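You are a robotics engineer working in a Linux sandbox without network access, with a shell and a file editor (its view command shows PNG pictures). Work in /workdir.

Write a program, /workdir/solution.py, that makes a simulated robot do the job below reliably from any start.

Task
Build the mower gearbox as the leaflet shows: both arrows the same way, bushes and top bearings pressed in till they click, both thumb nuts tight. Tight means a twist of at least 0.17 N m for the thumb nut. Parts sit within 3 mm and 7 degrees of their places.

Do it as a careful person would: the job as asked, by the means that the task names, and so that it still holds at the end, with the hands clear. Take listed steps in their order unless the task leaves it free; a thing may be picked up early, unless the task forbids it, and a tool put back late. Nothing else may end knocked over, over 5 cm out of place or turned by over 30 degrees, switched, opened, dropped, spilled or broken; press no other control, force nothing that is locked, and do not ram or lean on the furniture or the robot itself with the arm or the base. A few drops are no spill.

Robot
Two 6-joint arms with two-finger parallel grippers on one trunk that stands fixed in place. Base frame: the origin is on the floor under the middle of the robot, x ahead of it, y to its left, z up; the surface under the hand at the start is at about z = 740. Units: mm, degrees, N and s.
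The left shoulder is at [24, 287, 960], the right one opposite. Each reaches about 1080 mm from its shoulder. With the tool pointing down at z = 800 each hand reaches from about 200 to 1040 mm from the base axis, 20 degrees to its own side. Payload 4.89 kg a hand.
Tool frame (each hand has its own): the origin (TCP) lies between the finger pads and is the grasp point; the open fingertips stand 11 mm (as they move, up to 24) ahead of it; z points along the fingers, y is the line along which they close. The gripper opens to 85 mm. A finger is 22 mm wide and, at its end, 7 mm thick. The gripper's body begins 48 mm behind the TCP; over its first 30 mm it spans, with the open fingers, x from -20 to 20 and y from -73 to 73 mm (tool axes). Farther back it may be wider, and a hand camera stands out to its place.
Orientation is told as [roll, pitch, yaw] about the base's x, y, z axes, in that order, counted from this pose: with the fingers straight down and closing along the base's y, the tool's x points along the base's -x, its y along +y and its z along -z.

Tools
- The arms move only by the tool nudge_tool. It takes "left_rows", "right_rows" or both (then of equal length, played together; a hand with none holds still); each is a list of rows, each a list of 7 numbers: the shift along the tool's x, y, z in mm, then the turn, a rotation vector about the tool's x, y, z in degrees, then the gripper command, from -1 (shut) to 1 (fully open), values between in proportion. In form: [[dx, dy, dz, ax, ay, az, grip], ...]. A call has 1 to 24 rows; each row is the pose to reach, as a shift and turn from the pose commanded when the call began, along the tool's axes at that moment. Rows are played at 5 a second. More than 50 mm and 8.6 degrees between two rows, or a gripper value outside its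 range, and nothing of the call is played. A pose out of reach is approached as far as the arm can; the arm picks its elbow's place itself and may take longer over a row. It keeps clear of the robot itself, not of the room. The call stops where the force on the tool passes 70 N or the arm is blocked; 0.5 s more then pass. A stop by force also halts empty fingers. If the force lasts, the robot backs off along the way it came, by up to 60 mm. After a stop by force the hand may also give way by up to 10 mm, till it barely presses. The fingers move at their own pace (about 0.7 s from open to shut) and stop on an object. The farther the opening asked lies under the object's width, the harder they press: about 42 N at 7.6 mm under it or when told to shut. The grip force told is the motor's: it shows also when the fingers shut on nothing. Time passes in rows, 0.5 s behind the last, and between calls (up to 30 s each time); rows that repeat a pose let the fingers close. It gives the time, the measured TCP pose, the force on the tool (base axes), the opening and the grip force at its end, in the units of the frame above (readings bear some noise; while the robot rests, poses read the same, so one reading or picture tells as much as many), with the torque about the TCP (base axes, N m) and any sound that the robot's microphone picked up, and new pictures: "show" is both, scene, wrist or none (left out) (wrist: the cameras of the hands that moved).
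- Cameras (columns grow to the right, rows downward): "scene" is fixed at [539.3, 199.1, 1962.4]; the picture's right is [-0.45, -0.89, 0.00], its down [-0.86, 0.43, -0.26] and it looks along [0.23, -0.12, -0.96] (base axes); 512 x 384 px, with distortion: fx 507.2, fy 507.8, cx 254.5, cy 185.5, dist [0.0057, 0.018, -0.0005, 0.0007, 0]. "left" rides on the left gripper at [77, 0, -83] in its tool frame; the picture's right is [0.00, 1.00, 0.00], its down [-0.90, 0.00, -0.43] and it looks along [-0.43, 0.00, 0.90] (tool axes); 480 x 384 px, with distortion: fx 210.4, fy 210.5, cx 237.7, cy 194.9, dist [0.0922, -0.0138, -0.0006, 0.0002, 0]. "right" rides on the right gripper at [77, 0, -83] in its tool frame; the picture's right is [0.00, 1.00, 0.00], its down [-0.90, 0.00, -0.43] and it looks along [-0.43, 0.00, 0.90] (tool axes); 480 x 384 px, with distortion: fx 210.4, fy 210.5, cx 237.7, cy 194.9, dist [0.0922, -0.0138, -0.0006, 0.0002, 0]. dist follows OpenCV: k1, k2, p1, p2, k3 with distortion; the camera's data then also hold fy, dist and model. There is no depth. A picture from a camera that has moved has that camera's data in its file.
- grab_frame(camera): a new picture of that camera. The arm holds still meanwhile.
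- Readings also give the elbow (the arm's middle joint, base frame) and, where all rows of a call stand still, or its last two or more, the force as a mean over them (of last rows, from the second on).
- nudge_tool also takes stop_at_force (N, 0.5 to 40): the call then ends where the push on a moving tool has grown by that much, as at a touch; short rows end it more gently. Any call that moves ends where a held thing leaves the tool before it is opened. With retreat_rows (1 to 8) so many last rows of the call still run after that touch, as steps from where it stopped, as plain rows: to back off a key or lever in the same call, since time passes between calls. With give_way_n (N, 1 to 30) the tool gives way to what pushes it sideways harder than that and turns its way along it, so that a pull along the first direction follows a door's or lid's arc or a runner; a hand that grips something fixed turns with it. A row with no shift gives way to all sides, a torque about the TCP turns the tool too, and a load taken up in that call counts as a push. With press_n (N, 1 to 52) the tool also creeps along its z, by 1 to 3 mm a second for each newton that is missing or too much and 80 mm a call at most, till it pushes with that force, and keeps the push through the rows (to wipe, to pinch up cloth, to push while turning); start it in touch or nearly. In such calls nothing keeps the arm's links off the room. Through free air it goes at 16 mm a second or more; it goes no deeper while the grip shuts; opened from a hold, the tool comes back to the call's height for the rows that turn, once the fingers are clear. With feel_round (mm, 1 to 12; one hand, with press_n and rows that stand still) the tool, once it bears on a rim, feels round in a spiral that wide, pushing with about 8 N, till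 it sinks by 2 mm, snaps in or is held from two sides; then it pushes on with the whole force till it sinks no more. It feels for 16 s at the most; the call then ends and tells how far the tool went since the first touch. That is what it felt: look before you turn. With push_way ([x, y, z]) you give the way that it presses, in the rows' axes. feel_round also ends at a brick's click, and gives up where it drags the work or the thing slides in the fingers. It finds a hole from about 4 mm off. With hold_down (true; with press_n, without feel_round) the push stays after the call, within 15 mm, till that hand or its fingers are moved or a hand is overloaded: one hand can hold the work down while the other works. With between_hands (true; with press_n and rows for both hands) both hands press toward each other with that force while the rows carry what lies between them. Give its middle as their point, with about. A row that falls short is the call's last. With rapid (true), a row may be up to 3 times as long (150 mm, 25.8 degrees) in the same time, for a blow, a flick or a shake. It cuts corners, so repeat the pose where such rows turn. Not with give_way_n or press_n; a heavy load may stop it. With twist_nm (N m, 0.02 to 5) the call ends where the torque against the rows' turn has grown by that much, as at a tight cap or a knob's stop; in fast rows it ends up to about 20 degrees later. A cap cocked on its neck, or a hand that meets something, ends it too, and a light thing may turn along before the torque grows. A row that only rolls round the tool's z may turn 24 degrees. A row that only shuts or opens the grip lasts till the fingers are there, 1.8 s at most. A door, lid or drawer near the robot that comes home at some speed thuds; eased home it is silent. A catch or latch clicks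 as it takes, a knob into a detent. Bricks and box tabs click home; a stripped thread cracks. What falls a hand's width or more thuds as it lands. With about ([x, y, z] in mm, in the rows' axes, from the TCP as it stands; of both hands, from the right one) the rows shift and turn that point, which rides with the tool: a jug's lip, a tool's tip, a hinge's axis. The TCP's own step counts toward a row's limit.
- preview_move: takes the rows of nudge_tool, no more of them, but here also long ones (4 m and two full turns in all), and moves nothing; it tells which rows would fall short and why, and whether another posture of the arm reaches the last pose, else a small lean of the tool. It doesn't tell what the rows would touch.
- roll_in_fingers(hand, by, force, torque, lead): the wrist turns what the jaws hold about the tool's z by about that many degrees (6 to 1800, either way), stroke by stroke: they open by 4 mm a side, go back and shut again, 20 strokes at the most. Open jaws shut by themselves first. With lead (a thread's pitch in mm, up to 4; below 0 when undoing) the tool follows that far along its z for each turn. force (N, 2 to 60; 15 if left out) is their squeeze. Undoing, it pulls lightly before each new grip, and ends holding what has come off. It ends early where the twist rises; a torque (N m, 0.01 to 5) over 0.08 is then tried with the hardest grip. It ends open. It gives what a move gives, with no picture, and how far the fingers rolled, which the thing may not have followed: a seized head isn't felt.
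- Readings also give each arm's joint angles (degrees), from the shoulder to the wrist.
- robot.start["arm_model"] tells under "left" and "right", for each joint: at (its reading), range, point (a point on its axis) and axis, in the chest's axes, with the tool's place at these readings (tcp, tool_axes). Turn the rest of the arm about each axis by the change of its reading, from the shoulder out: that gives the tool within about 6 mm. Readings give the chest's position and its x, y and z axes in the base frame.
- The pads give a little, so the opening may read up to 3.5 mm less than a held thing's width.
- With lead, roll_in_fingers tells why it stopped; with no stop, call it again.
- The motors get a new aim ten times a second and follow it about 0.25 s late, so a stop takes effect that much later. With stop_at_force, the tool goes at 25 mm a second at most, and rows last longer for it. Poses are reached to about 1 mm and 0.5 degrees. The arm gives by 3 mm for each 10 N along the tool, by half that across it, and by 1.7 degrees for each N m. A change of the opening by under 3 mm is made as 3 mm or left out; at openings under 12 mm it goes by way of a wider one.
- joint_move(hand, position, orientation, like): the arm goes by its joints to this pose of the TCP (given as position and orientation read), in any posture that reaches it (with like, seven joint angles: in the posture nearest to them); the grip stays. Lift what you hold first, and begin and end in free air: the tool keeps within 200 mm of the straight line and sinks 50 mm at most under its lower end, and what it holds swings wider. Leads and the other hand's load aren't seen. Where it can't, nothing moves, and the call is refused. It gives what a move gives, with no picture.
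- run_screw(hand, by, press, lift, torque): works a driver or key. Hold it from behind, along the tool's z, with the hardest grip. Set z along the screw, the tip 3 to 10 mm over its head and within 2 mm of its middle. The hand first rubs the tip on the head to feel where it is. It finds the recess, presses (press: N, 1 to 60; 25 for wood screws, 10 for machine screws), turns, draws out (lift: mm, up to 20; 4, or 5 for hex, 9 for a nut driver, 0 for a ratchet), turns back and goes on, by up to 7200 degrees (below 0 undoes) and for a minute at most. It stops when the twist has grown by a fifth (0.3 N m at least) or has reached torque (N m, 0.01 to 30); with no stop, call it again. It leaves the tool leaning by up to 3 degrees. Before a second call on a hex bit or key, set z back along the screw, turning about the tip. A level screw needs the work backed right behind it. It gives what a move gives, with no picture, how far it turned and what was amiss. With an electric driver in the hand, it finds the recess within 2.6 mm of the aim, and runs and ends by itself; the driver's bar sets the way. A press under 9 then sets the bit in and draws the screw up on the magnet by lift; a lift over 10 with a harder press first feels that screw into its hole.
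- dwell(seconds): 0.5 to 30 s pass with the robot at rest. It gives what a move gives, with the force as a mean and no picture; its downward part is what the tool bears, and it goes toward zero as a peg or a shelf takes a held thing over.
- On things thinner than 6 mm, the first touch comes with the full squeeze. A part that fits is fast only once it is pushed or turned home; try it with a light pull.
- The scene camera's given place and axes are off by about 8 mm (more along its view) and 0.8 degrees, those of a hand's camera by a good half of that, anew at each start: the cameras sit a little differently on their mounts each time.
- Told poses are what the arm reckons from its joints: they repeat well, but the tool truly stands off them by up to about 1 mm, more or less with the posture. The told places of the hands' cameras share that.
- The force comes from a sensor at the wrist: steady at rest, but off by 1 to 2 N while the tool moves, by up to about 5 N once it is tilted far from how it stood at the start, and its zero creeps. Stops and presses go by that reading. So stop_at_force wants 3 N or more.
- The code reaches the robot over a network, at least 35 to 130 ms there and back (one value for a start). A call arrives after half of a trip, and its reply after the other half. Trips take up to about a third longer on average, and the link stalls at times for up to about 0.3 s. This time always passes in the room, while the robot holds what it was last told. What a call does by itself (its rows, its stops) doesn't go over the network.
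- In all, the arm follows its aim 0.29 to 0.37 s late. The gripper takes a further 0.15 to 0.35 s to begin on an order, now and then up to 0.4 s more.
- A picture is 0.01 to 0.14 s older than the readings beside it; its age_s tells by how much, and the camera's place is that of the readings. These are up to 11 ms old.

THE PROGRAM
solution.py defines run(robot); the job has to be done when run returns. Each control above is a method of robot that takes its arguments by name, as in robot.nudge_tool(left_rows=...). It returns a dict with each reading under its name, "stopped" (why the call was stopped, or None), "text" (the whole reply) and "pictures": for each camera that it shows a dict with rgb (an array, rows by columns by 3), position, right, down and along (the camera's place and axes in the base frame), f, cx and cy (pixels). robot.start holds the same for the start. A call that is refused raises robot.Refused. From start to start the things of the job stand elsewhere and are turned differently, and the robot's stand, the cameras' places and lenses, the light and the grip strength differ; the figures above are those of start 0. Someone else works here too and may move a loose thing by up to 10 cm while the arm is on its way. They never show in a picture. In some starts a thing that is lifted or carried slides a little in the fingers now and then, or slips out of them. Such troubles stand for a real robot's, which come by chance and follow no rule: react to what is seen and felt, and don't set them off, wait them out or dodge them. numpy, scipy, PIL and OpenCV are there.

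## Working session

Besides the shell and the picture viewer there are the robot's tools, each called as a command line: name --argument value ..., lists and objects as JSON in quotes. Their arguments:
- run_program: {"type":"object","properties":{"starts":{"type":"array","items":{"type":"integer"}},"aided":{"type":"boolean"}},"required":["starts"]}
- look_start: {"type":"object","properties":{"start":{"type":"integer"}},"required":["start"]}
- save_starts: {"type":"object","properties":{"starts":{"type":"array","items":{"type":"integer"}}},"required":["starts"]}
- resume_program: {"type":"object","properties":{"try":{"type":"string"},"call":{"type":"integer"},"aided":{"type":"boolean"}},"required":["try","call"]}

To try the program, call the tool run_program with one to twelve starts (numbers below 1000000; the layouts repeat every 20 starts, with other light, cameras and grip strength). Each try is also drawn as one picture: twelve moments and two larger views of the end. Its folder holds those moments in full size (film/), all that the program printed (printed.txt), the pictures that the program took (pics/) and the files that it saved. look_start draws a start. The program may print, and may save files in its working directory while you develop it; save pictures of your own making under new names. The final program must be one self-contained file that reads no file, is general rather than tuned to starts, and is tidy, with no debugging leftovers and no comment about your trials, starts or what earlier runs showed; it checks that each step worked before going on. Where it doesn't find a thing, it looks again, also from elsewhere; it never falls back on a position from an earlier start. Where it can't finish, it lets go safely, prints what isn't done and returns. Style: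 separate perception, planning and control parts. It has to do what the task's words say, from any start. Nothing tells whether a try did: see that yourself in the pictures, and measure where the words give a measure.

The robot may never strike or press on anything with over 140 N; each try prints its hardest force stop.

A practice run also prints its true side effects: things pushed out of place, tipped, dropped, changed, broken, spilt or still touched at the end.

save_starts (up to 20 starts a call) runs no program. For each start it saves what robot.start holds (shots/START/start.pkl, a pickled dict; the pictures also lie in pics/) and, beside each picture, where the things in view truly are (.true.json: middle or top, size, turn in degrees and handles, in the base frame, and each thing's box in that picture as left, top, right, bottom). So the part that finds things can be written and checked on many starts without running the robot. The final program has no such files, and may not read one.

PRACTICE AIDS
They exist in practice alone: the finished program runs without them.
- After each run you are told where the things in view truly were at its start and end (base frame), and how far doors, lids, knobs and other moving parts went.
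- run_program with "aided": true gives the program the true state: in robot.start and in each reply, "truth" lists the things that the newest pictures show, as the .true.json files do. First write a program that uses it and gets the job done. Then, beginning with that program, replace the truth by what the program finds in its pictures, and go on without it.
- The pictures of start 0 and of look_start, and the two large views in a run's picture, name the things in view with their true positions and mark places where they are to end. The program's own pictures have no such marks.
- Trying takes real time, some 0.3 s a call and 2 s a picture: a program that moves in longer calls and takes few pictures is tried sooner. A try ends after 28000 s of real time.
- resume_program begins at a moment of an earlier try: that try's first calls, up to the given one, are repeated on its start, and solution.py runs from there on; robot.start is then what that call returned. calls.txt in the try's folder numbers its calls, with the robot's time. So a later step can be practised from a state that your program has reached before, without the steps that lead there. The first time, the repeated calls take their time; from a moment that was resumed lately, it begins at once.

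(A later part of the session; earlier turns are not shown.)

```bash
cd /workdir; for s in 0 1 2 3 5 7; do echo "== $s"; grep -E "FORCED|examined|PRINT|set down|picked.*lean [-1-9]" runs/025_start$s/notes.txt | grep -v "no way" | cut -c1-170 | awk '/examined/{n++; if(n>3) next} !/examined/{n=0} {print}' | head -70; done
```

```text
== 0
[103 186]   set down [ 657. -138.  740.] 174 0
[111 200] PRINT base: the fingers did not find the thumb nut
[124 230]   examined 3 thumb nut [722.   71.2 740. ] yaw 0 tilt 0 0.84 1.74 truth []
[137 260]   set down [873.  78. 740.] 106 -10
[186 361] PRINT bush: the bush has slipped out of the fingers
[199 396]   examined 3 bush [748.8 -15.2 758. ] yaw 0 tilt 0 0.76 1.62 truth ([749.0, -16.0, 767.0], 0)
[259 512] FORCED SLIP dowel foot [719.07 306.79 773.3 ] w 0.0
[262 516] PRINT dowel: the dowel has slipped out of the fingers
[275 541]   examined 3 dowel [718.8 305.3 740. ] yaw 0 tilt 0 0.76 1.33 truth ([719.0, 306.0, 751.0], 0)
[304 604] FORCED SLIP dowel foot [736.46 -15.35 809.19] w 0.0
[307 608] PRINT dowel: the dowel has slipped out of the fingers
[320 634]   examined 3 dowel [735.7 -15.8 766. ] yaw 0 tilt 0 0.75 0.98 truth ([736.0, -15.0, 777.0], 0)
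[326 648]   examined 3 dowel [624.  52. 740.] yaw 89 tilt 94 0.21 0.81 truth ([657.0, -17.0, 758.0], 0)
[383 745]   examined 3 dowel [716.2 -23.  755.8] yaw 60 tilt 91 0.14 0.47 truth ([736.0, -15.0, 777.0], 0)
[478 943] FORCED SLIP large gear foot [809.01 248.16 848.4 ] w 0.0
[481 948] PRINT large gear: the large gear has slipped out of the fingers
[494 982]   examined 3 large gear [784.5 404.2 740. ] yaw 0 tilt 0 0.69 1.44 truth ([785.0, 405.0, 752.0], 0)
[535 1063] FORCED SLIP small gear foot [668.69 260.56 850.  ] w 0.0
[538 1068] PRINT small gear: the small gear has slipped out of the fingers
[551 1105]   examined 3 small gear [887.5 221.  765.8] yaw 211 tilt 92 0.34 0.6 truth ([702.0, 289.0, 754.0], 126)
[557 1117]   examined 3 small gear [701.2 288.8 740. ] yaw 328 tilt 127 0.46 1.07 truth ([702.0, 289.0, 754.0], 126)
[561 1128]   picked left small gear yaw 328 tilt 38.0 lean 127 w 34.3 [-0.3  0.4  0.7] tips 4.1
[567 1141]   set down [717. 294. 740.] -39 -52
[580 1174]   examined 3 small gear [722.8 289.2 740. ] yaw 0 tilt 0 0.87 1.44 truth ([723.0, 290.0, 750.0], 0)
[754 1836] PRINT The gearbox is built.
[755 1841] PRINT clock 1840.7 cpu 151
== 1
[103 183]   set down [ 693. -126.  740.] 114 0
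[115 205]   set down [681.  30. 740.] 106 0
[238 426]   set down [873. -78. 740.] -146 -28
[297 543] FORCED SLIP short shaft foot [942.27 143.64 843.82] w 0.0
[300 548] PRINT short shaft: the short shaft has slipped out of the fingers
[313 598]   examined 3 short shaft [1041.7  133.3  746. ] yaw 0 tilt 0 0.4 1.23 truth ([1042.0, 135.0, 783.0], 0)
[351 671] FORCED SLIP large gear foot [725.47  75.39 859.2 ] w 0.0
[354 676] PRINT large gear: the large gear has slipped out of the fingers
[367 716]   examined 3 large gear [703.8 164.2 740. ] yaw 0 tilt 0 0.64 1.36 truth ([703.0, 165.0, 752.0], 0)
[444 872] FORCED SLIP thumb nut foot [776.65 -21.43 886.9 ] w 0.0
[447 876] PRINT thumb nut: the thumb nut has slipped out of the fingers
[460 902]   examined 3 thumb nut [775.8 -22.7 814. ] yaw 0 tilt 0 0.82 1.72 truth []
[530 1327] FORCED SLIP top bearing foot [ 710.84 -266.99  882.9 ] w 0.0
[533 1332] PRINT top bearing: the top bearing has slipped out of the fingers
[546 1365]   examined 3 top bearing [ 717. -325.  740.] yaw 0 tilt 180 0.81 1.7 truth ([693.0, -127.0, 748.0], 0)
[550 1375]   picked right top bearing yaw 40 tilt 38.0 lean 180 w 24.8 [-1.5  1.4  8.6] tips -0.0
[556 1386]   set down [ 717. -330.  740.] 36 -52
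[569 1422]   examined 3 top bearing [ 722.8 -329.2  740. ] yaw 36 tilt 60 0.64 1.46 truth ([693.0, -127.0, 748.0], 0)
[573 1432]   picked right top bearing yaw 36 tilt 8.0 lean 60 w 24.8 [0.1 0.2 1.1] tips 6.5
[579 1443]   set down [ 717. -330.  740.] 36 -52
[592 1480]   examined 3 top bearing [ 717.  -330.2  740. ] yaw 0 tilt 0 0.89 1.78 truth ([693.0, -127.0, 748.0], 0)
[641 1570] PRINT top bearing: the top bearing is not where it was
[654 1607]   examined 3 top bearing [ 698.5 -223.   740. ] yaw 0 tilt 0 0.9 1.8 truth ([776.0, 2.0, 815.0], 0)
[689 1675] FORCED SLIP pulley foot [770.26 105.43 876.6 ] w 0.0
[692 1680] PRINT pulley: the pulley has slipped out of the fingers
[707 1724]   examined 3 pulley [788.5 201.2 740. ] yaw 0 tilt 0 0.79 1.67 truth ([788.0, 202.0, 751.0], 0)
[724 1753] PRINT The gearbox is built.
[725 1757] PRINT clock 1756.9 cpu 209
== 2
[103 185]   set down [753.  78. 740.] 167 0
[115 206]   set down [729.  18. 740.] 164 0
[137 256] FORCED SLIP bush foot [811.75 -20.02 825.3 ] w 0.0
[140 261] PRINT bush: the bush has slipped out of the fingers
[154 300]   examined 3 bush [922.2 -79.8 740. ] yaw 0 tilt 180 0.67 1.54 truth []
[158 311]   picked right bush yaw 60 tilt 38.0 lean 180 w 20.7 [-3.6 -0.2  6.4] tips -0.2
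[164 324]   set down [ 837. -474.  740.] 86 -52
[177 359]   examined 3 bush [ 840.8 -470.5  740. ] yaw 92 tilt 69 0.54 1.43 truth ([840.0, -470.0, 749.0], 70)
[181 369]   picked right bush yaw 92 tilt 17.0 lean 69 w 22.0 [-0.9 -0.2  1. ] tips 4.2
[187 381]   set down [ 837. -486.  740.] 85 -52
[200 417]   examined 3 bush [ 837.5 -486.5  740. ] yaw 0 tilt 0 0.77 1.67 truth ([837.0, -487.0, 749.0], 0)
[211 436] PRINT bush: the bush has slipped out of the fingers
[224 472]   examined 3 bush [ 837.8 -486.5  740. ] yaw 0 tilt 0 0.8 1.7 truth ([837.0, -487.0, 749.0], 0)
[282 584] FORCED SLIP bush foot [780.6  232.45 826.  ] w 0.0
[285 589] PRINT bush: the bush has slipped out of the fingers
[298 624]   examined 3 bush [792. 389. 740.] yaw 0 tilt 0 0.75 1.58 truth ([793.0, 389.0, 749.0], 0)
[308 641] PRINT bush: the bush has slipped out of the fingers
[321 673]   examined 3 bush [755.2 406.9 740. ] yaw 0 tilt 180 0.66 1.53 truth []
[326 684]   picked left bush yaw 40 tilt 38.0 lean 180 w 20.7 [ 0.7 -1.5 -1.2] tips -0.4
[332 696]   set down [753. 402. 740.] 50 -52
[345 731]   examined 3 bush [753.5 398.2 740. ] yaw 48 tilt 91 0.56 1.43 truth ([754.0, 398.0, 750.0], 90)
[349 740]   picked left bush yaw 48 tilt 38.0 lean 91 w 22.0 [ 0.6 -1.3 -1.4] tips 2.7
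[355 752]   set down [741. 390. 740.] 49 -52
[368 788]   examined 3 bush [738.8 390.2 740. ] yaw 0 tilt 0 0.77 1.62 truth ([739.0, 390.0, 749.0], 0)
[400 849] FORCED SLIP dowel foot [ 718.27 -172.86  822.1 ] w 0.0
[403 854] PRINT dowel: the dowel has slipped out of the fingers
[416 880]   examined 3 dowel [ 700.2 -176.8  740.3] yaw 16 tilt 89 0.49 1.39 truth ([701.0, -178.0, 746.0], 90)
[420 892]   picked left dowel yaw 196 tilt -52.0 lean -89 w 11.6 [-1.1  0.   3.3] tips -0.7
[426 907]   set down [777. 282. 740.] -160 37
[439 934]   examined 3 dowel [775.8 281.5 740. ] yaw 0 tilt 0 0.8 1.45 truth ([776.0, 281.0, 751.0], 0)
[505 1065] FORCED SLIP short shaft foot [848.98  98.19 792.1 ] w 0.0
[508 1070] PRINT short shaft: the short shaft has slipped out of the fingers
[521 1124]   examined 3 short shaft [1068.8  139.2  740. ] yaw 91 tilt 91 0.44 0.97 truth ([823.0, 217.0, 745.0], 90)
[527 1138]   examined 3 short shaft [913.9 201.3 740.7] yaw 92 tilt 58 0.23 0.28 truth ([823.0, 217.0, 745.0], 90)
[585 1255]   examined 3 short shaft [821.8 218.5 740.5] yaw 169 tilt 90 0.63 1.47 truth ([823.0, 217.0, 745.0], 90)
[589 1264]   picked left short shaft yaw 349 tilt 38.0 lean 90 w 9.7 [ 0.5 -1.1  4. ] tips -0.8
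[595 1277]   set down [789. 270. 740.] 59 -52
[608 1322]   examined 3 short shaft [787.2 270.  740. ] yaw 0 tilt 0 0.51 1.34 truth ([788.0, 269.0, 777.0], 0)
[628 1356] PRINT spacer: the fingers met something on their way down
[641 1385]   examined 3 spacer [849.5 247.2 740. ] yaw 0 tilt 0 0.87 1.57 truth ([850.0, 247.0, 746.0], 0)
[650 1402] PRINT spacer: the base is not where it was
[655 1412]   set down [ 693. -198.  740.] -116 0
[674 1448]   examined 3 spacer [ 692.  -198.8  740. ] yaw 0 tilt 0 0.86 1.7 truth ([693.0, -199.0, 746.0], 0)
[683 1466] PRINT spacer: the base is not where it was
[688 1476]   set down [ 717. -210.  740.] -135 0
[707 1514]   examined 3 spacer [ 715.8 -210.   740. ] yaw 0 tilt 0 0.86 1.74 truth ([716.0, -211.0, 746.0], 0)
[745 1593] FORCED SLIP double gear foot [897.57 317.8  774.12] w 0.0
[748 1597] PRINT double gear: the double gear has slipped out of the fingers
[761 1646]   examined 3 double gear [897. 328. 740.] yaw 0 tilt 0 0.68 1.1 truth ([898.0, 327.0, 756.0], 0)
[785 1697] FORCED SLIP small gear foot [ 731.82 -151.08  849.6 ] w 0.0
[788 1702] PRINT small gear: the small gear has slipped out of the fingers
[801 1739]   examined 3 small gear [742.5 -69.2 758.6] yaw 146 tilt 109 0.22 0.57 truth ([143.0, -1087.0, 10.0], 0)
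[808 1754]   examined 3 small gear [ 698.2 -135.2  747. ] yaw 0 tilt 0 0.1 0.49 truth ([143.0, -1087.0, 10.0], 0)
[865 1864]   examined 3 small gear [1082.2 -184.5  740. ] yaw 3 tilt 92 0.54 0.92 truth ([143.0, -1087.0, 10.0], 0)
[1239 2819] PRINT Stopped at the small gear: it went wrong too often. Not done: small gear, check of the bushes, cover, thumb nut, thumb nut, top bearing, top bearing, to
[1240 2825] PRINT clock 2825.4 cpu 649
== 3
[103 175]   set down [ 669. -162.  740.] 171 0
[115 195]   set down [669.  42. 740.] 167 0
[127 216]   set down [693. 102. 740.] 110 0
[171 300] FORCED SLIP bush foot [746.48  25.52 849.1 ] w 0.0
[174 304] PRINT bush: the bush has slipped out of the fingers
[187 338]   examined 3 bush [706.8  43.  740. ] yaw 208 tilt 72 0.66 1.49 truth ([707.0, 43.0, 750.0], 70)
[192 352]   picked left bush yaw 358 tilt 0 lean 72 w 21.9 [0.8 1.  0.1] tips -0.1
[198 365]   set down [717. 342. 740.] 5 0
[211 398]   examined 3 bush [716.5 343.  740. ] yaw 208 tilt 69 0.6 1.42 truth ([716.0, 342.0, 749.0], 70)
[215 409]   picked left bush yaw 208 tilt 17.0 lean 69 w 21.9 [-0.4  1.5  0.7] tips 4.4
[221 421]   set down [729. 354. 740.] -154 -52
[234 456]   examined 3 bush [728.8 354.5 740. ] yaw 0 tilt 0 0.82 1.68 truth ([729.0, 354.0, 749.0], 0)
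[291 550] FORCED SLIP dowel foot [780.73  70.29 849.3 ] w 0.0
[294 554] PRINT dowel: the dowel has slipped out of the fingers
[307 581]   examined 3 dowel [772.2 109.8 740.1] yaw 60 tilt 72 0.6 1.1 truth ([773.0, 109.0, 750.0], 114)
[312 595]   picked left dowel yaw 262 tilt -10 lean 72 w 11.6 [1.2 2.  0.4] tips -0.0
[318 607]   set down [765. 342. 740.] -95 -10
[331 633]   examined 3 dowel [765.  340.2 740. ] yaw 84 tilt 88 0.64 1.43 truth ([766.0, 340.0, 746.0], 90)
[336 642]   picked left dowel yaw 84 tilt -52.0 lean -92 w 11.6 [-3.1 -1.4  1.2] tips 0.6
[342 654]   set down [765. 354. 740.] 106 38
[355 682]   examined 3 dowel [764.  354.5 740. ] yaw 0 tilt 0 0.83 1.5 truth ([765.0, 354.0, 751.0], 0)
[408 785] FORCED SLIP short shaft foot [806.1 107.2 851.2] w 0.0
[411 789] PRINT short shaft: the short shaft has slipped out of the fingers
[424 839]   examined 3 short shaft [806.8 291.2 740. ] yaw 178 tilt 90 0.66 1.39 truth ([808.0, 290.0, 745.0], 90)
[429 849]   picked left short shaft yaw 358 tilt 38.0 lean 90 w 10.0 [0.8 0.7 1.9] tips 0.5
[435 861]   set down [765. 342. 740.] 45 -52
[448 897]   examined 3 short shaft [764.2 341.5 740. ] yaw 0 tilt 0 0.57 1.37 truth ([765.0, 341.0, 777.0], 0)
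[483 963] FORCED SLIP spacer foot [895.62 331.12 773.6 ] w 0.0
[486 967] PRINT spacer: the spacer has slipped out of the fingers
[499 991]   examined 3 spacer [895.9 330.3 740. ] yaw 0 tilt 0 0.89 1.7 truth ([896.0, 330.0, 746.0], 0)
[523 1034] FORCED SLIP large gear foot [667.75  43.51 847.8 ] w 0.0
[526 1039] PRINT large gear: the large gear has slipped out of the fingers
[539 1078]   examined 3 large gear [666.8  43.8 740. ] yaw 0 tilt 0 0.67 1.4 truth ([667.0, 43.0, 752.0], 0)
[601 1196] FORCED SLIP cover foot [ 927.33 -310.14  773.65] w 0.0
[604 1200] PRINT cover: the cover has slipped out of the fingers
[692 1670] FORCED SLIP top bearing foot [ 736.84 -279.77  882.8 ] w 0.0
[695 1673] PRINT top bearing: the top bearing has slipped out of the fingers
[708 1708]   examined 3 top bearing [ 725.5 -361.5  740. ] yaw 0 tilt 0 0.89 1.77 truth ([725.0, -362.0, 748.0], 0)
[743 1773] FORCED SLIP top bearing foot [781.49  62.   883.4 ] w 0.0
[746 1778] PRINT top bearing: the top bearing has slipped out of the fingers
[759 1813]   examined 3 top bearing [781.8  52.5 814.2] yaw 88 tilt 77 0.61 1.26 truth ([778.0, 27.0, 815.0], 0)
[763 1822]   picked right top bearing yaw 88 tilt 38.0 lean 77 w 25.2 [-2.3 -0.1  0.1] tips 4.3
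[769 1834]   set down [825. 186. 740.] 170 -39
[784 1878]   examined 3 top bearing [825.5 185.  740. ] yaw 0 tilt 0 0.93 1.81 truth ([778.0, 27.0, 815.0], 0)
[852 2006] PRINT The gearbox is built.
[853 2010] PRINT clock 2009.9 cpu 260
== 5
[113 207] PRINT bush: the bush has slipped out of the fingers
[126 240]   examined 3 bush [731.3  39.  758. ] yaw 0 tilt 180 0.7 1.52 truth []
[131 251]   picked left bush yaw 80 tilt -52.0 lean -180 w 20.8 [-1.6  0.8  1.8] tips -0.3
[137 264]   set down [729. 126. 740.] 27 38
[150 302]   examined 3 bush [728.2 129.2 740. ] yaw 208 tilt 92 0.57 1.43 truth ([728.0, 129.0, 750.0], 90)
[154 313]   picked left bush yaw 208 tilt 38.0 lean 92 w 22.1 [-1.1  0.9  0.4] tips 2.7
[160 325]   set down [741. 138. 740.] -152 -52
[173 360]   examined 3 bush [742.8 139.  740. ] yaw 0 tilt 0 0.77 1.64 truth ([742.0, 138.0, 749.0], 0)
[209 430] PRINT bush: the fingers did not find the bush
[222 466]   examined 3 bush [ 685.8 -175.   740. ] yaw 94 tilt 75 0.53 1.41 truth ([685.0, -176.0, 749.0], 70)
[227 481]   picked right bush yaw 94 tilt 23.0 lean 75 w 22.1 [-0.1  1.   0.1] tips 4.9
[233 494]   set down [ 717. -138.  740.] 92 -52
[246 533]   examined 3 bush [ 716.5 -140.2  740. ] yaw 0 tilt 0 0.8 1.66 truth ([717.0, -140.0, 749.0], 0)
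[257 553] PRINT bush: the bush has slipped out of the fingers
[270 589]   examined 3 bush [ 715.7 -140.4  740. ] yaw 0 tilt 0 0.83 1.65 truth ([715.0, -141.0, 749.0], 0)
[328 703] FORCED SLIP dowel foot [784.69 -40.69 821.9 ] w 0.0
[331 707] PRINT dowel: the dowel has slipped out of the fingers
[344 735]   examined 3 dowel [826.5 -89.2 740.3] yaw 104 tilt 89 0.57 1.47 truth ([826.0, -89.0, 746.0], 90)
[348 743]   picked right dowel yaw 104 tilt -7.0 lean 89 w 11.5 [ 1.3 -0.2  0.3] tips 3.9
[354 755]   set down [ 753. -114.  740.] 74 -7
[367 782]   examined 3 dowel [ 755.  -114.2  740.4] yaw 74 tilt 86 0.59 1.49 truth ([755.0, -114.0, 746.0], 90)
[372 793]   picked right dowel yaw 74 tilt 34.0 lean 86 w 12.0 [ 0.4  1.5 -0.3] tips 0.5
[378 805]   set down [ 753. -114.  740.] 154 -52
[391 835]   examined 3 dowel [ 752.2 -114.2  740. ] yaw 0 tilt 0 0.87 1.56 truth ([752.0, -114.0, 751.0], 0)
[437 932] PRINT short shaft: something stands in the way of the short shaft
[445 949] FORCED SLIP short shaft foot [691.     5.22 790.41] w 0.0
[448 952] PRINT short shaft: the short shaft has slipped out of the fingers
[461 1005]   examined 3 short shaft [927.   1. 740.] yaw 0 tilt 0 -0.01 0.02 truth ([920.0, 110.0, 783.0], 0)
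[467 1017]   examined 3 short shaft [801.8   3.2 766. ] yaw 0 tilt 0 0.58 0.76 truth ([920.0, 110.0, 783.0], 0)
[525 1140]   examined 3 short shaft [1062.8 -209.   741.3] yaw 92 tilt 89 0.54 1.18 truth ([920.0, 110.0, 783.0], 0)
[645 1540] PRINT Stopped at the short shaft: it went wrong too often. Not done: short shaft, short shaft, spacer, large gear, double gear, small gear, check of the bushes
[646 1545] PRINT clock 1545.4 cpu 401
== 7
[162 281] PRINT bush: the bush is not where it was
[175 317]   examined 3 bush [926.2 107.8 740. ] yaw 0 tilt 0 0.83 1.66 truth ([925.0, 108.0, 749.0], 0)
[186 336] FORCED SLIP bush foot [782.23  58.66 768.6 ] w 0.0
[189 341] PRINT bush: the bush has slipped out of the fingers
[202 376]   examined 3 bush [782.5  74.  756.7] yaw 222 tilt 72 0.6 1.46 truth ([782.0, 74.0, 767.0], 70)
[206 387]   picked left bush yaw 222 tilt 38.0 lean 72 w 22.1 [-3.1  0.3 -0.2] tips 4.2
[212 399]   set down [849. 162. 740.] -129 -34
[225 432]   examined 3 bush [850. 162. 740.] yaw 0 tilt 0 0.81 1.53 truth ([849.0, 162.0, 749.0], 0)
[262 498] PRINT dowel: the fingers did not find the dowel
[275 526]   examined 3 dowel [638.5 331.9 740. ] yaw 0 tilt 0 0.81 1.4 truth ([638.0, 332.0, 751.0], 0)
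[333 640] FORCED SLIP short shaft foot [832.8  170.95 840.1 ] w 0.0
[336 645] PRINT short shaft: the short shaft has slipped out of the fingers
[349 690]   examined 3 short shaft [851.2 203.2 740. ] yaw 73 tilt 89 0.59 1.4 truth ([850.0, 203.0, 745.0], 90)
[354 701]   picked left short shaft yaw 73 tilt 37.0 lean 89 w 9.6 [ 1.1 -0.6  0.4] tips 0.3
[360 714]   set down [849. 174. 740.] 72 -52
[373 760]   examined 3 short shaft [849.5 173.2 740. ] yaw 0 tilt 0 0.6 1.36 truth ([849.0, 173.0, 777.0], 0)
[516 1184]   set down [861. -66. 740.] -125 -10
[550 1395] FORCED SLIP top bearing foot [667.63 149.41 884.1 ] w 0.0
[553 1399] PRINT top bearing: the top bearing has slipped out of the fingers
[566 1437]   examined 3 top bearing [623.8 152.2 740. ] yaw -13 tilt 67 0.22 0.65 truth ([869.0, -117.0, 748.0], 0)
[622 1540]   examined 3 top bearing [1027.2   -9.   740. ] yaw 171 tilt 80 0.52 1.07 truth ([939.0, 20.0, 748.0], 0)
[634 1562]   set down [885. 126. 740.] 109 -19
[647 1604]   examined 3 top bearing [1042.2   68.2  740. ] yaw 351 tilt 94 0.56 1.04 truth ([885.0, 126.0, 748.0], 0)
[654 1622]   examined 3 top bearing [1030.     7.5  740. ] yaw 171 tilt 80 0.52 1.07 truth ([885.0, 126.0, 748.0], 0)
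[666 1666]   examined 3 top bearing [1042.2   68.2  740. ] yaw 348 tilt 94 0.57 1.05 truth ([885.0, 126.0, 748.0], 0)
[1128 2758] PRINT Stopped at the top bearing: it went wrong too often. Not done: top bearing, top bearing, top bearing, pulley.
[1129 2764] PRINT clock 2764.0 cpu 541
```

```bash
cd /workdir; cat dev/drop.py; grep -h -i "drop" runs/022_start*/notes.txt | cut -c1-200 | head -70; grep -h SLID runs/02*/notes.txt | cut -c1-160 | head -20
```

```text
def gather(robot):
    job = Job(robot); scene, crew, scout = job.scene, job.crew, job.scout
    job.attempt('stock-taking', scout.take_stock)
    rng = np.random.default_rng(int(abs(robot.start['left_position'][0]) * 10 + abs(scene.base.place[1])))
    parts = list(scene.loose); rng.shuffle(parts)
    for n, part in enumerate(parts):
        kind = part.kind; STEP[0] = f'drop {kind.name}'; TAG[0] = None
        try:
            mode = rng.choice(['up', 'tilt', 'tilt'])
            holds = [upright_hold(kind, t) for t in ((30, 20, 0, -19, -28) if mode == 'tilt' else TILTS)]
            grasp = plan_grasp(job.arms, part, holds, scene.obstacles(part))
            if not grasp: continue
            job.take(part, grasp); arm = grasp.arm
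            if mode == 'tilt':
                arm.hold = arm.hold.turned(arm.hold.tilt + rng.uniform(35, 52) if arm.hold.tilt >= 0 else arm.hold.tilt - 36)
            place = plan_set_down(arm, scene, job.arms)
            if not place: arm.hold = grasp.hold; job.set_aside(arm); continue
            spot, yaw = place
            h = rng.uniform(34, 150) if mode == 'up' else rng.uniform(25, 70)
            if rng.random() < 0.12 and arm.reach.holds(arm.hold.pose(scene.base.point(0, 0, 120), yaw)):
                spot, h = scene.base.point(rng.uniform(-60, 60), rng.uniform(-15, 15)), 110
            crew.go(arm, arm.hold.pose(spot + h * UP, yaw)); lean = arm.hold.lean
            arm.hold = None; arm.set_opening(60); arm.rise(10); robot.dwell(seconds=2); CALLS[0] += 1
            stray = Part(kind, spot.copy()); scene.loose.append(stray)
            save_state(job); STATES[-1]['search'] = (kind.name, spot, len(scene.loose) - 1)
            TAG[0] = (n, kind.name, 'wide'); first = len(LOG)
            scout.views_round(spot + 20 * UP)
            ts = [t for e in LOG[first:] for t in e['truth'] or [] if kind.name in t['name'] and all(apart(t['centre'], p.foot) > 7 for p in scene.loose if p is not stray and p.kind is kind)]
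            if not ts:
                note('DROP', kind.name, mode, round(lean), round(h), 'not seen'); scene.loose.remove(stray); continue
            t = min(ts[::-1], key=lambda t: apart(t['centre'], spot))
            note('DROP', kind.name, mode, 'lean', round(lean), 'h', round(h), 'went', round(apart(t['centre'], spot)), t)
            stray.foot, stray.tilt = np.r_[t['centre'][:2], max(740, t['centre'][2] - kind.depth(t['tilt']))], t['tilt']
            STATES[-1]['truth'] = t; STATES[-1]['n'] = n
            TAG[0] = (n, kind.name, 'close')
            if t['centre'][2] > 700: scout.views_round(np.array(t['centre']), close=True)
            if kind in SHAFTS and t['tilt'] > 20: scene.felt += [stray.foot + d + 12 * UP for d in level_grid(40, 20)]; stray.tilt = 0; scene.loose.remove(stray); scene.loose.append(Part(DOWEL, stray.foot))
        except (Setback, Unfinished) as e:
            note('trouble', e)
            scene.doubted.clear()
            for arm in job.arms:
                if arm.hold: crew.let_go(arm, 60, 20)
    job.finish()
MAIN[0] = gather
[110 191] DROP large gear tilt lean -81 h 39 went 39 {'name': 'large gear', 'centre': [755.0, 388.0, 752.0], 'size': [59.0, 60.0, 23.0], 'yaw': 63.0, 'tilt': 0, 'foot_top_z': [740.0, 763.0]}
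[131 228] DROP thumb nut tilt -81 42 not seen
[149 257] DROP top bearing tilt lean -73 h 27 went 34 {'name': 'top bearing', 'centre': [690.0, -278.0, 748.0], 'size': [25.0, 24.0, 16.0], 'yaw': -57.0, 'tilt': 180, 'foot_top_z': [740.0, 756.0]}
[174 306] DROP dowel up lean 0 h 107 went 17 {'name': 'hollow dowel', 'centre': [868.0, 113.0, 746.0], 'size': [12.0, 12.0, 22.0], 'yaw': -88.0, 'tilt': 90, 'foot_top_z': [739.0, 753.0]}
[199 354] DROP top bearing up 0 105 not seen
[217 384] DROP small gear up lean 0 h 49 went 6 {'name': 'small gear', 'centre': [814.0, 180.0, 750.0], 'size': [34.0, 34.0, 20.0], 'yaw': 173.0, 'tilt': 0, 'foot_top_z': [740.0, 760.0]}
[235 415] DROP spacer up lean 0 h 39 went 36 {'name': 'gear spacer', 'centre': [933.0, 321.0, 746.0], 'size': [18.0, 17.0, 12.0], 'yaw': -172.0, 'tilt': 180, 'foot_top_z': [740.0, 752.0]}
[260 460] DROP top bearing tilt -68 52 not seen
[278 491] DROP pulley up lean 0 h 111 went 4 {'name': 'belt pulley', 'centre': [865.0, -234.0, 751.0], 'size': [50.0, 50.0, 23.0], 'yaw': -11.0, 'tilt': 0, 'foot_top_z': [740.0, 763.0]}
[296 523] DROP dowel tilt lean -76 h 62 went 23 {'name': 'hollow dowel', 'centre': [739.0, -204.0, 746.0], 'size': [12.0, 12.0, 22.0], 'yaw': 77.0, 'tilt': 90, 'foot_top_z': [739.0, 754.0]}
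[320 568] DROP thumb nut tilt -71 57 not seen
[339 606] DROP short shaft up lean 0 h 131 went 0 {'name': 'short shaft', 'centre': [861.0, 342.0, 777.0], 'size': [10.0, 10.0, 74.0], 'yaw': -51.0, 'tilt': 0, 'foot_top_z': [740.0, 814.0]}
[357 636] DROP double gear up lean 0 h 110 went 2 {'name': 'double gear', 'centre': [777.0, 272.0, 756.0], 'size': [60.0, 59.0, 32.0], 'yaw': -14.0, 'tilt': 0, 'foot_top_z': [740.0, 772.0]}
[375 666] DROP bush tilt lean -69 h 32 went 47 {'name': 'bronze bush', 'centre': [764.0, 180.0, 749.0], 'size': [22.0, 21.0, 18.0], 'yaw': -132.0, 'tilt': 70, 'foot_top_z': [736.0, 762.0]}
[393 697] DROP long shaft tilt lean -66 h 36 went 28 {'name': 'long shaft', 'centre': [886.0, 422.0, 745.0], 'size': [10.0, 10.0, 94.0], 'yaw': -179.0, 'tilt': 90, 'foot_top_z': [738.0, 752.0]}
[417 742] DROP bush tilt lean -80 h 49 went 43 {'name': 'bronze bush', 'centre': [839.0, 515.0, 749.0], 'size': [22.0, 21.0, 18.0], 'yaw': -15.0, 'tilt': 180, 'foot_top_z': [740.0, 758.0]}
[441 788] DROP bush tilt lean -76 h 67 went 38 {'name': 'bronze bush', 'centre': [705.0, 522.0, 749.0], 'size': [22.0, 21.0, 18.0], 'yaw': -22.0, 'tilt': 180, 'foot_top_z': [740.0, 758.0]}
[110 186] DROP dowel tilt lean -76 h 44 went 19 {'name': 'hollow dowel', 'centre': [899.0, 415.0, 746.0], 'size': [12.0, 12.0, 22.0], 'yaw': 161.0, 'tilt': 90, 'foot_top_z': [739.0, 753.0]}
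[135 232] DROP bush up lean 0 h 149 went 27 {'name': 'bronze bush', 'centre': [899.0, -84.0, 750.0], 'size': [22.0, 21.0, 18.0], 'yaw': -119.0, 'tilt': 90, 'foot_top_z': [740.0, 761.0]}
[165 284] DROP spacer up lean 0 h 114 went 17 {'name': 'gear spacer', 'centre': [808.0, 375.0, 749.0], 'size': [18.0, 17.0, 12.0], 'yaw': 22.0, 'tilt': 90, 'foot_top_z': [736.0, 761.0]}
[183 316] DROP short shaft tilt lean -77 h 51 went 50 {'name': 'short shaft', 'centre': [747.0, 401.0, 745.0], 'size': [10.0, 10.0, 74.0], 'yaw': 159.0, 'tilt': 90, 'foot_top_z': [738.0, 752.0]}
[215 368] DROP bush up lean 0 h 100 went 12 {'name': 'bronze bush', 'centre': [670.0, 110.0, 749.0], 'size': [22.0, 21.0, 18.0], 'yaw': -22.0, 'tilt': 70, 'foot_top_z': [733.0, 765.0]}
[233 399] DROP top bearing tilt lean -70 h 56 went 49 {'name': 'top bearing', 'centre': [738.0, -238.0, 751.0], 'size': [25.0, 24.0, 16.0], 'yaw': -37.0, 'tilt': 63, 'foot_top_z': [733.0, 768.0]}
[252 435] DROP top bearing tilt -68 49 not seen
[271 471] DROP bush up lean 0 h 110 went 1 {'name': 'bronze bush', 'centre': [777.0, 8.0, 767.0], 'size': [22.0, 21.0, 18.0], 'yaw': -139.0, 'tilt': 0, 'foot_top_z': [758.0, 776.0]}
[289 502] DROP dowel tilt lean -69 h 110 went 194 {'name': 'hollow dowel', 'centre': [673.0, -182.0, 746.0], 'size': [12.0, 12.0, 22.0], 'yaw': 83.0, 'tilt': 90, 'foot_top_z': [740.0, 752.0]}
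[316 549] DROP short shaft tilt lean -68 h 110 went 76 {'name': 'short shaft', 'centre': [699.0, 95.0, 745.0], 'size': [10.0, 10.0, 74.0], 'yaw': -86.0, 'tilt': 90, 'foot_top_z': [739.0, 751.0]}
[340 592] DROP long shaft tilt lean -78 h 41 went 14 {'name': 'long shaft', 'centre': [827.0, 464.0, 745.0], 'size': [10.0, 10.0, 94.0], 'yaw': -177.0, 'tilt': 90, 'foot_top_z': [738.0, 752.0]}
[364 635] DROP top bearing tilt -82 56 not seen
[382 667] DROP small gear tilt lean -81 h 49 went 14 {'name': 'small gear', 'centre': [717.0, 280.0, 750.0], 'size': [34.0, 34.0, 20.0], 'yaw': 153.0, 'tilt': 0, 'foot_top_z': [740.0, 760.0]}
[401 701] DROP pulley tilt lean -73 h 45 went 9 {'name': 'belt pulley', 'centre': [709.0, -501.0, 751.0], 'size': [50.0, 50.0, 23.0], 'yaw': 13.0, 'tilt': 0, 'foot_top_z': [740.0, 763.0]}
[419 731] DROP thumb nut up 0 85 not seen
[109 177] DROP small gear tilt lean -80 h 27 went 23 {'name': 'small gear', 'centre': [733.0, 73.0, 750.0], 'size': [34.0, 34.0, 20.0], 'yaw': -63.0, 'tilt': 0, 'foot_top_z': [740.0, 760.0]}
[128 212] DROP short shaft tilt lean -72 h 67 went 56 {'name': 'short shaft', 'centre': [781.0, 74.0, 745.0], 'size': [10.0, 10.0, 74.0], 'yaw': -13.0, 'tilt': 90, 'foot_top_z': [740.0, 750.0]}
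[152 255] DROP double gear tilt lean -76 h 48 went 172 {'name': 'double gear', 'centre': [765.0, 156.0, 756.0], 'size': [60.0, 59.0, 32.0], 'yaw': -99.0, 'tilt': 0, 'foot_top_z': [740.0, 772.0]}
[171 290] DROP top bearing tilt -67 67 not seen
[189 321] DROP thumb nut tilt -70 65 not seen
[207 351] DROP pulley tilt lean -69 h 31 went 11 {'name': 'belt pulley', 'centre': [720.0, -389.0, 751.0], 'size': [50.0, 50.0, 23.0], 'yaw': 43.0, 'tilt': 0, 'foot_top_z': [740.0, 763.0]}
[225 384] DROP top bearing up lean 0 h 48 went 53 {'name': 'top bearing', 'centre': [762.0, -263.0, 748.0], 'size': [25.0, 24.0, 16.0], 'yaw': 9.0, 'tilt': 0, 'foot_top_z': [740.0, 756.0]}
[250 429] DROP dowel tilt lean -70 h 52 went 13 {'name': 'hollow dowel', 'centre': [875.0, 310.0, 746.0], 'size': [12.0, 12.0, 22.0], 'yaw': -52.0, 'tilt': 90, 'foot_top_z': [738.0, 754.0]}
[274 471] DROP short shaft tilt lean -77 h 30 went 19 {'name': 'short shaft', 'centre': [771.0, 265.0, 745.0], 'size': [10.0, 10.0, 74.0], 'yaw': 146.0, 'tilt': 90, 'foot_top_z': [740.0, 750.0]}
[298 515] DROP large gear tilt lean -73 h 57 went 12 {'name': 'large gear', 'centre': [859.0, 402.0, 752.0], 'size': [59.0, 60.0, 23.0], 'yaw': -177.0, 'tilt': 0, 'foot_top_z': [740.0, 763.0]}
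[316 545] DROP spacer tilt lean -68 h 67 went 25 {'name': 'gear spacer', 'centre': [737.0, 423.0, 749.0], 'size': [18.0, 17.0, 12.0], 'yaw': -1.0, 'tilt': 90, 'foot_top_z': [737.0, 760.0]}
[334 574] DROP bush up lean 0 h 139 went 1 {'name': 'bronze bush', 'centre': [669.0, 355.0, 749.0], 'size': [22.0, 21.0, 18.0], 'yaw': -46.0, 'tilt': 0, 'foot_top_z': [740.0, 758.0]}
[356 614] DROP dowel tilt lean -71 h 34 went 12 {'name': 'hollow dowel', 'centre': [729.0, -81.0, 746.0], 'size': [12.0, 12.0, 22.0], 'yaw': 68.0, 'tilt': 90, 'foot_top_z': [739.0, 754.0]}
[381 660] DROP bush tilt lean -66 h 54 went 54 {'name': 'bronze bush', 'centre': [798.0, 372.0, 749.0], 'size': [22.0, 21.0, 18.0], 'yaw': -40.0, 'tilt': 70, 'foot_top_z': [733.0, 765.0]}
[399 691] DROP long shaft tilt lean -77 h 40 went 13 {'name': 'long shaft', 'centre': [792.0, 487.0, 745.0], 'size': [10.0, 10.0, 94.0], 'yaw': -15.0, 'tilt': 90, 'foot_top_z': [738.0, 752.0]}
[423 734] DROP top bearing tilt -72 60 not seen
[441 764] DROP bush tilt lean -80 h 27 went 48 {'name': 'bronze bush', 'centre': [675.0, -197.0, 749.0], 'size': [22.0, 21.0, 18.0], 'yaw': -47.0, 'tilt': 70, 'foot_top_z': [733.0, 765.0]}
[109 178] DROP thumb nut tilt -74 38 not seen
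[128 213] DROP large gear tilt lean -75 h 34 went 26 {'name': 'large gear', 'centre': [721.0, 392.0, 752.0], 'size': [59.0, 60.0, 23.0], 'yaw': -106.0, 'tilt': 0, 'foot_top_z': [740.0, 763.0]}
[146 245] DROP short shaft tilt lean -68 h 38 went 51 {'name': 'short shaft', 'centre': [772.0, 185.0, 745.0], 'size': [10.0, 10.0, 74.0], 'yaw': -21.0, 'tilt': 90, 'foot_top_z': [739.0, 751.0]}
[170 288] DROP dowel tilt lean -72 h 69 went 16 {'name': 'hollow dowel', 'centre': [723.0, 45.0, 746.0], 'size': [12.0, 12.0, 22.0], 'yaw': 17.0, 'tilt': 90, 'foot_top_z': [738.0, 754.0]}
[194 330] DROP dowel tilt lean -74 h 60 went 18 {'name': 'hollow dowel', 'centre': [869.0, 418.0, 746.0], 'size': [12.0, 12.0, 22.0], 'yaw': -27.0, 'tilt': 90, 'foot_top_z': [739.0, 753.0]}
[218 371] DROP top bearing tilt -70 37 not seen
[236 399] DROP bush tilt lean -67 h 56 went 39 {'name': 'bronze bush', 'centre': [742.0, 96.0, 749.0], 'size': [22.0, 21.0, 18.0], 'yaw': -67.0, 'tilt': 180, 'foot_top_z': [740.0, 758.0]}
[260 441] DROP small gear tilt lean -76 h 46 went 30 {'name': 'small gear', 'centre': [819.0, 462.0, 750.0], 'size': [34.0, 34.0, 20.0], 'yaw': 54.0, 'tilt': 0, 'foot_top_z': [740.0, 760.0]}
[286 485] DROP pulley tilt lean -69 h 33 went 15 {'name': 'belt pulley', 'centre': [704.0, 517.0, 751.0], 'size': [50.0, 50.0, 23.0], 'yaw': 1.0, 'tilt': 0, 'foot_top_z': [740.0, 763.0]}
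[304 517] DROP double gear tilt lean -78 h 110 went 16 {'name': 'double gear', 'centre': [847.0, -44.0, 774.0], 'size': [60.0, 59.0, 32.0], 'yaw': -35.0, 'tilt': 0, 'foot_top_z': [758.0, 790.0]}
[322 548] DROP bush tilt lean -77 h 42 went 3 {'name': 'bronze bush', 'centre': [717.0, -45.0, 749.0], 'size': [22.0, 21.0, 18.0], 'yaw': 69.0, 'tilt': 0, 'foot_top_z': [740.0, 758.0]}
[340 580] DROP spacer tilt lean -74 h 52 went 85 {'name': 'gear spacer', 'centre': [886.0, 258.0, 746.0], 'size': [18.0, 17.0, 12.0], 'yaw': -59.0, 'tilt': 180, 'foot_top_z': [740.0, 752.0]}
[364 622] DROP bush tilt lean -65 h 45 went 34 {'name': 'bronze bush', 'centre': [828.0, 238.0, 749.0], 'size': [22.0, 21.0, 18.0], 'yaw': -81.0, 'tilt': 70, 'foot_top_z': [732.0, 766.0]}
[382 653] DROP short shaft tilt lean -68 h 53 went 64 {'name': 'short shaft', 'centre': [891.0, 386.0, 745.0], 'size': [10.0, 10.0, 74.0], 'yaw': -28.0, 'tilt': 90, 'foot_top_z': [738.0, 752.0]}
[407 696] DROP top bearing up lean 0 h 36 went 1 {'name': 'top bearing', 'centre': [728.0, -366.0, 748.0], 'size': [25.0, 24.0, 16.0], 'yaw': -65.0, 'tilt': 0, 'foot_top_z': [740.0, 756.0]}
[432 742] DROP long shaft tilt lean -74 h 35 went 8 {'name': 'long shaft', 'centre': [840.0, 325.0, 745.0], 'size': [10.0, 10.0, 94.0], 'yaw': -27.0, 'tilt': 90, 'foot_top_z': [739.0, 751.0]}
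[457 787] DROP thumb nut up 0 57 not seen
[110 183] DROP long shaft tilt lean -76 h 53 went 26 {'name': 'long shaft', 'centre': [826.0, 401.0, 745.0], 'size': [10.0, 10.0, 94.0], 'yaw': -23.0, 'tilt': 90, 'foot_top_z': [738.0, 752.0]}
[134 223] DROP dowel tilt lean -75 h 33 went 11 {'name': 'hollow dowel', 'centre': [774.0, 444.0, 746.0], 'size': [12.0, 12.0, 22.0], 'yaw': -119.0, 'tilt': 90, 'foot_top_z': [739.0, 753.0]}
[158 267] DROP bush up lean 0 h 110 went 1 {'name': 'bronze bush', 'centre': [818.0, 2.0, 767.0], 'size': [22.0, 21.0, 18.0], 'yaw': -170.0, 'tilt': 0, 'foot_top_z': [758.0, 776.0]}
[177 301] DROP top bearing tilt lean -67 h 68 went 76 {'name': 'top bearing', 'centre': [837.0, -221.0, 748.0], 'size': [25.0, 24.0, 16.0], 'yaw': 161.0, 'tilt': 0, 'foot_top_z': [740.0, 756.0]}
[316 599]    truth in hand double gear [ 2.22 -0.17 -0.2 ] tilt 0 SLID
[323 588]    truth in hand short shaft [-2.68  0.33  0.1 ] tilt 0 SLID
[208 412]    truth in hand bronze bush [ 0.13 -0.14 -0.  ] tilt 3 SLID
```

```bash
cd /workdir; awk -F'[][ ]' '$2>=608 && $2<=720' runs/025_start2/notes.txt | cut -c1-230; awk -F'[][ ]' '$2>=425 && $2<=450' runs/025_start5/notes.txt | cut -c1-230
```

```text
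[608 1322]   examined 3 short shaft [787.2 270.  740. ] yaw 0 tilt 0 0.51 1.34 truth ([788.0, 269.0, 777.0], 0)
[611 1326]   locate short shaft [787.26 270.18 740.  ] moved [0.01 0.18 0.  ]
[614 1332]   picked left short shaft yaw 74 tilt 0 lean 0 w 10.1 [-0.4 -0.8 -0.9] tips 56.3
[617 1338]    truth in hand short shaft [-0.46 -0.56  0.7 ] tilt 0 
[617 1338]   body [784.56 -62.72 740.35] 238.98 moved [-0.04 -0.06  0.35] -0.03 0.66 180
[620 1345]   lowered 6.9 end 2.5 yaw 449 F [-0.5 -1.2 -1.1] w 10.1
[622 1347] STEP spacer cpu 292
[625 1352]   locate spacer [849.52 247.39 740.  ] moved [-0.12  0.81  0.  ]
[628 1356] PRINT spacer: the fingers met something on their way down
[635 1369]   strays spacer 3 last [849.52 247.39 740.  ] [('spacer [848.8 247.  740. ] yaw 0 tilt 0', 0.87, 1.6), ('spacer [806.  -50.5 759. ] yaw 160 tilt 90', 0.51, 0.84), ('spacer [904.8 253.5 770.1] yaw 166 tilt 89', 0.32, 0.6
[641 1385]   examined 3 spacer [849.5 247.2 740. ] yaw 0 tilt 0 0.87 1.57 truth ([850.0, 247.0, 746.0], 0)
[644 1389]   locate spacer [849.63 247.38 740.  ] moved [0.13 0.13 0.  ]
[647 1396]   picked left spacer yaw -3 tilt 0 lean 0 w 18.1 [-1.2 -1.  -0.7] tips 3.8
[650 1402]    truth in hand gear spacer [ 0.85  0.1  -0.  ] tilt 0 
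[650 1402]   body [787.   -59.61 740.17] 239.05 moved [2.43 3.11 0.17] 0.07 0.39 112
[650 1402]   body [787.   -59.61 740.19] 239.04 moved [2.44 3.11 0.19] 0.06 0.39 112
[650 1402]   body [787.   -59.61 740.19] 239.04 moved [2.44 3.11 0.19] 0.06 0.39 112
[650 1402] PRINT spacer: the base is not where it was
[653 1409]   lowered 0.1 end -3.5 yaw -116 F [-0.4 -0.2 -1. ] w 18.1
[655 1412]   set down [ 693. -198.  740.] -116 0
[662 1422]   body [790.87 -52.58 740.12] 59.02 moved [-0.13  0.23  0.12] -0.98 0.48 229
[662 1422]   body [784.76 -62.74 739.96] 239.03 moved [-0.24  0.46 -0.04] -0.97 0.68 324
[662 1422]   body [791.88 -58.82 739.53] 55.59 moved [ 0.88 -6.02 -0.47] -4.41 0.22 96
[662 1422]   body [784.64 -62.71 739.8 ] 238.99 moved [-0.36  0.48 -0.2 ] -1.01 0.63 272
[668 1432]   strays spacer 3 last [ 693. -198.  740.] [('spacer [ 692.2 -199.   740. ] yaw 0 tilt 0', 0.9, 1.76), ('spacer [ 788.  -122.5  755.2] yaw 149 tilt 84', 0.24, 0.7), ('spacer [ 696.2 -134.5  747. ] yaw 0 tilt 0', 0.25, 0
[674 1448]   examined 3 spacer [ 692.  -198.8  740. ] yaw 0 tilt 0 0.86 1.7 truth ([693.0, -199.0, 746.0], 0)
[677 1453]   locate spacer [ 692.67 -198.52  740.  ] moved [0.67 0.23 0.  ]
[680 1461]   picked left spacer yaw -126 tilt 0 lean 0 w 18.1 [-0.8 -0.3 -0.3] tips 4.4
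[683 1466]    truth in hand gear spacer [ 0.02 -0.05 -0.3 ] tilt 0 
[683 1466]   body [786.86 -59.64 740.41] 239.05 moved [2.1  3.1  0.41] 0.02 0.41 119
[683 1466]   body [786.86 -59.66 740.41] 239.02 moved [2.1  3.08 0.41] -0.01 0.4 116
[683 1466]   body [786.86 -59.66 740.41] 239.02 moved [2.1  3.08 0.41] -0.01 0.4 116
[683 1466] PRINT spacer: the base is not where it was
[686 1473]   lowered 0.0 end -3.5 yaw -135 F [-1.2 -0.3  0. ] w 18.1
[688 1476]   set down [ 717. -210.  740.] -135 0
[695 1486]   body [790.44 -58.25 738.83] 56.43 moved [-0.56 -5.45 -1.17] -3.57 0.23 111
[695 1486]   body [784.72 -62.9  739.94] 239.02 moved [-0.28  0.29 -0.06] -0.98 0.68 323
[695 1486]   body [790.83 -52.64 740.04] 59.07 moved [-0.17  0.17  0.04] -0.93 0.41 175
[695 1486]   body [784.83 -62.88 739.88] 239.07 moved [-0.17  0.32 -0.12] -0.93 0.65 282
[701 1497]   strays spacer 3 last [ 717. -210.  740.] [('spacer [ 716.  -210.2  740. ] yaw 0 tilt 0', 0.85, 1.7), ('spacer [ 623.  -273.5  740. ] yaw 0 tilt 0', 0.23, 0.86), ('spacer [627.2 -51.2 740. ] yaw 0 tilt 0', 0.27, 0.8)]
[707 1514]   examined 3 spacer [ 715.8 -210.   740. ] yaw 0 tilt 0 0.86 1.74 truth ([716.0, -211.0, 746.0], 0)
[710 1519]   locate spacer [ 715.94 -209.8   740.  ] moved [0.19 0.2  0.  ]
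[713 1526]   picked left spacer yaw 130 tilt 0 lean 0 w 18.1 [-0.3  0.1 -0.8] tips 4.0
[716 1533]    truth in hand gear spacer [-0.18 -0.49 -0.8 ] tilt 0 
[716 1533]   body [784.81 -62.78 739.95] 239.04 moved [ 0.09  0.12 -0.05] 0.02 0.63 186
[720 1543]   lowered 26.1 end 21.5 yaw 239 F [-1.1 -0.2 -0.4] w 18.1
[427 912]   picked left long shaft yaw 84 tilt 0 lean 0 w 10.0 [-0.5 -0.3  0.2] tips 76.5
[430 919]    truth in hand long shaft [-0.29 -0.11 -0.  ] tilt 0 
[430 919]   body [757.33   3.75 740.63] -0.62 moved [0.04 0.07 0.63] -0.01 0.71 236
[433 927]   lowered 7.2 end 2.5 yaw 179 F [-0.6 -1.1  0.6] w 10.0
[435 930] STEP short shaft cpu 160
[437 932]   locate short shaft [920.74 149.92 746.  ] moved [ 0.43 -0.45  0.  ]
[437 932] PRINT short shaft: something stands in the way of the short shaft
[439 935]   locate short shaft [920.79 149.88 746.  ] moved [ 0.05 -0.04  0.  ]
[442 942]   picked left short shaft yaw -129 tilt -10 lean 0 w 10.0 [ 0.4 -0.3  0.3] tips 56.4
[444 947]    !! left nudge_tool [688.7, 5.1, 872.7] [0.4, -0.7, 0.7] 16.8 ['thud']  []
[445 949]    !! left nudge_tool [688.8, 5.1, 872.7] [0.6, -0.8, 0.5] 0.0 ['thud, thud']  []
[445 949] FORCED SLIP short shaft foot [691.     5.22 790.41] w 0.0
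[448 952] PRINT short shaft: the short shaft has slipped out of the fingers
```

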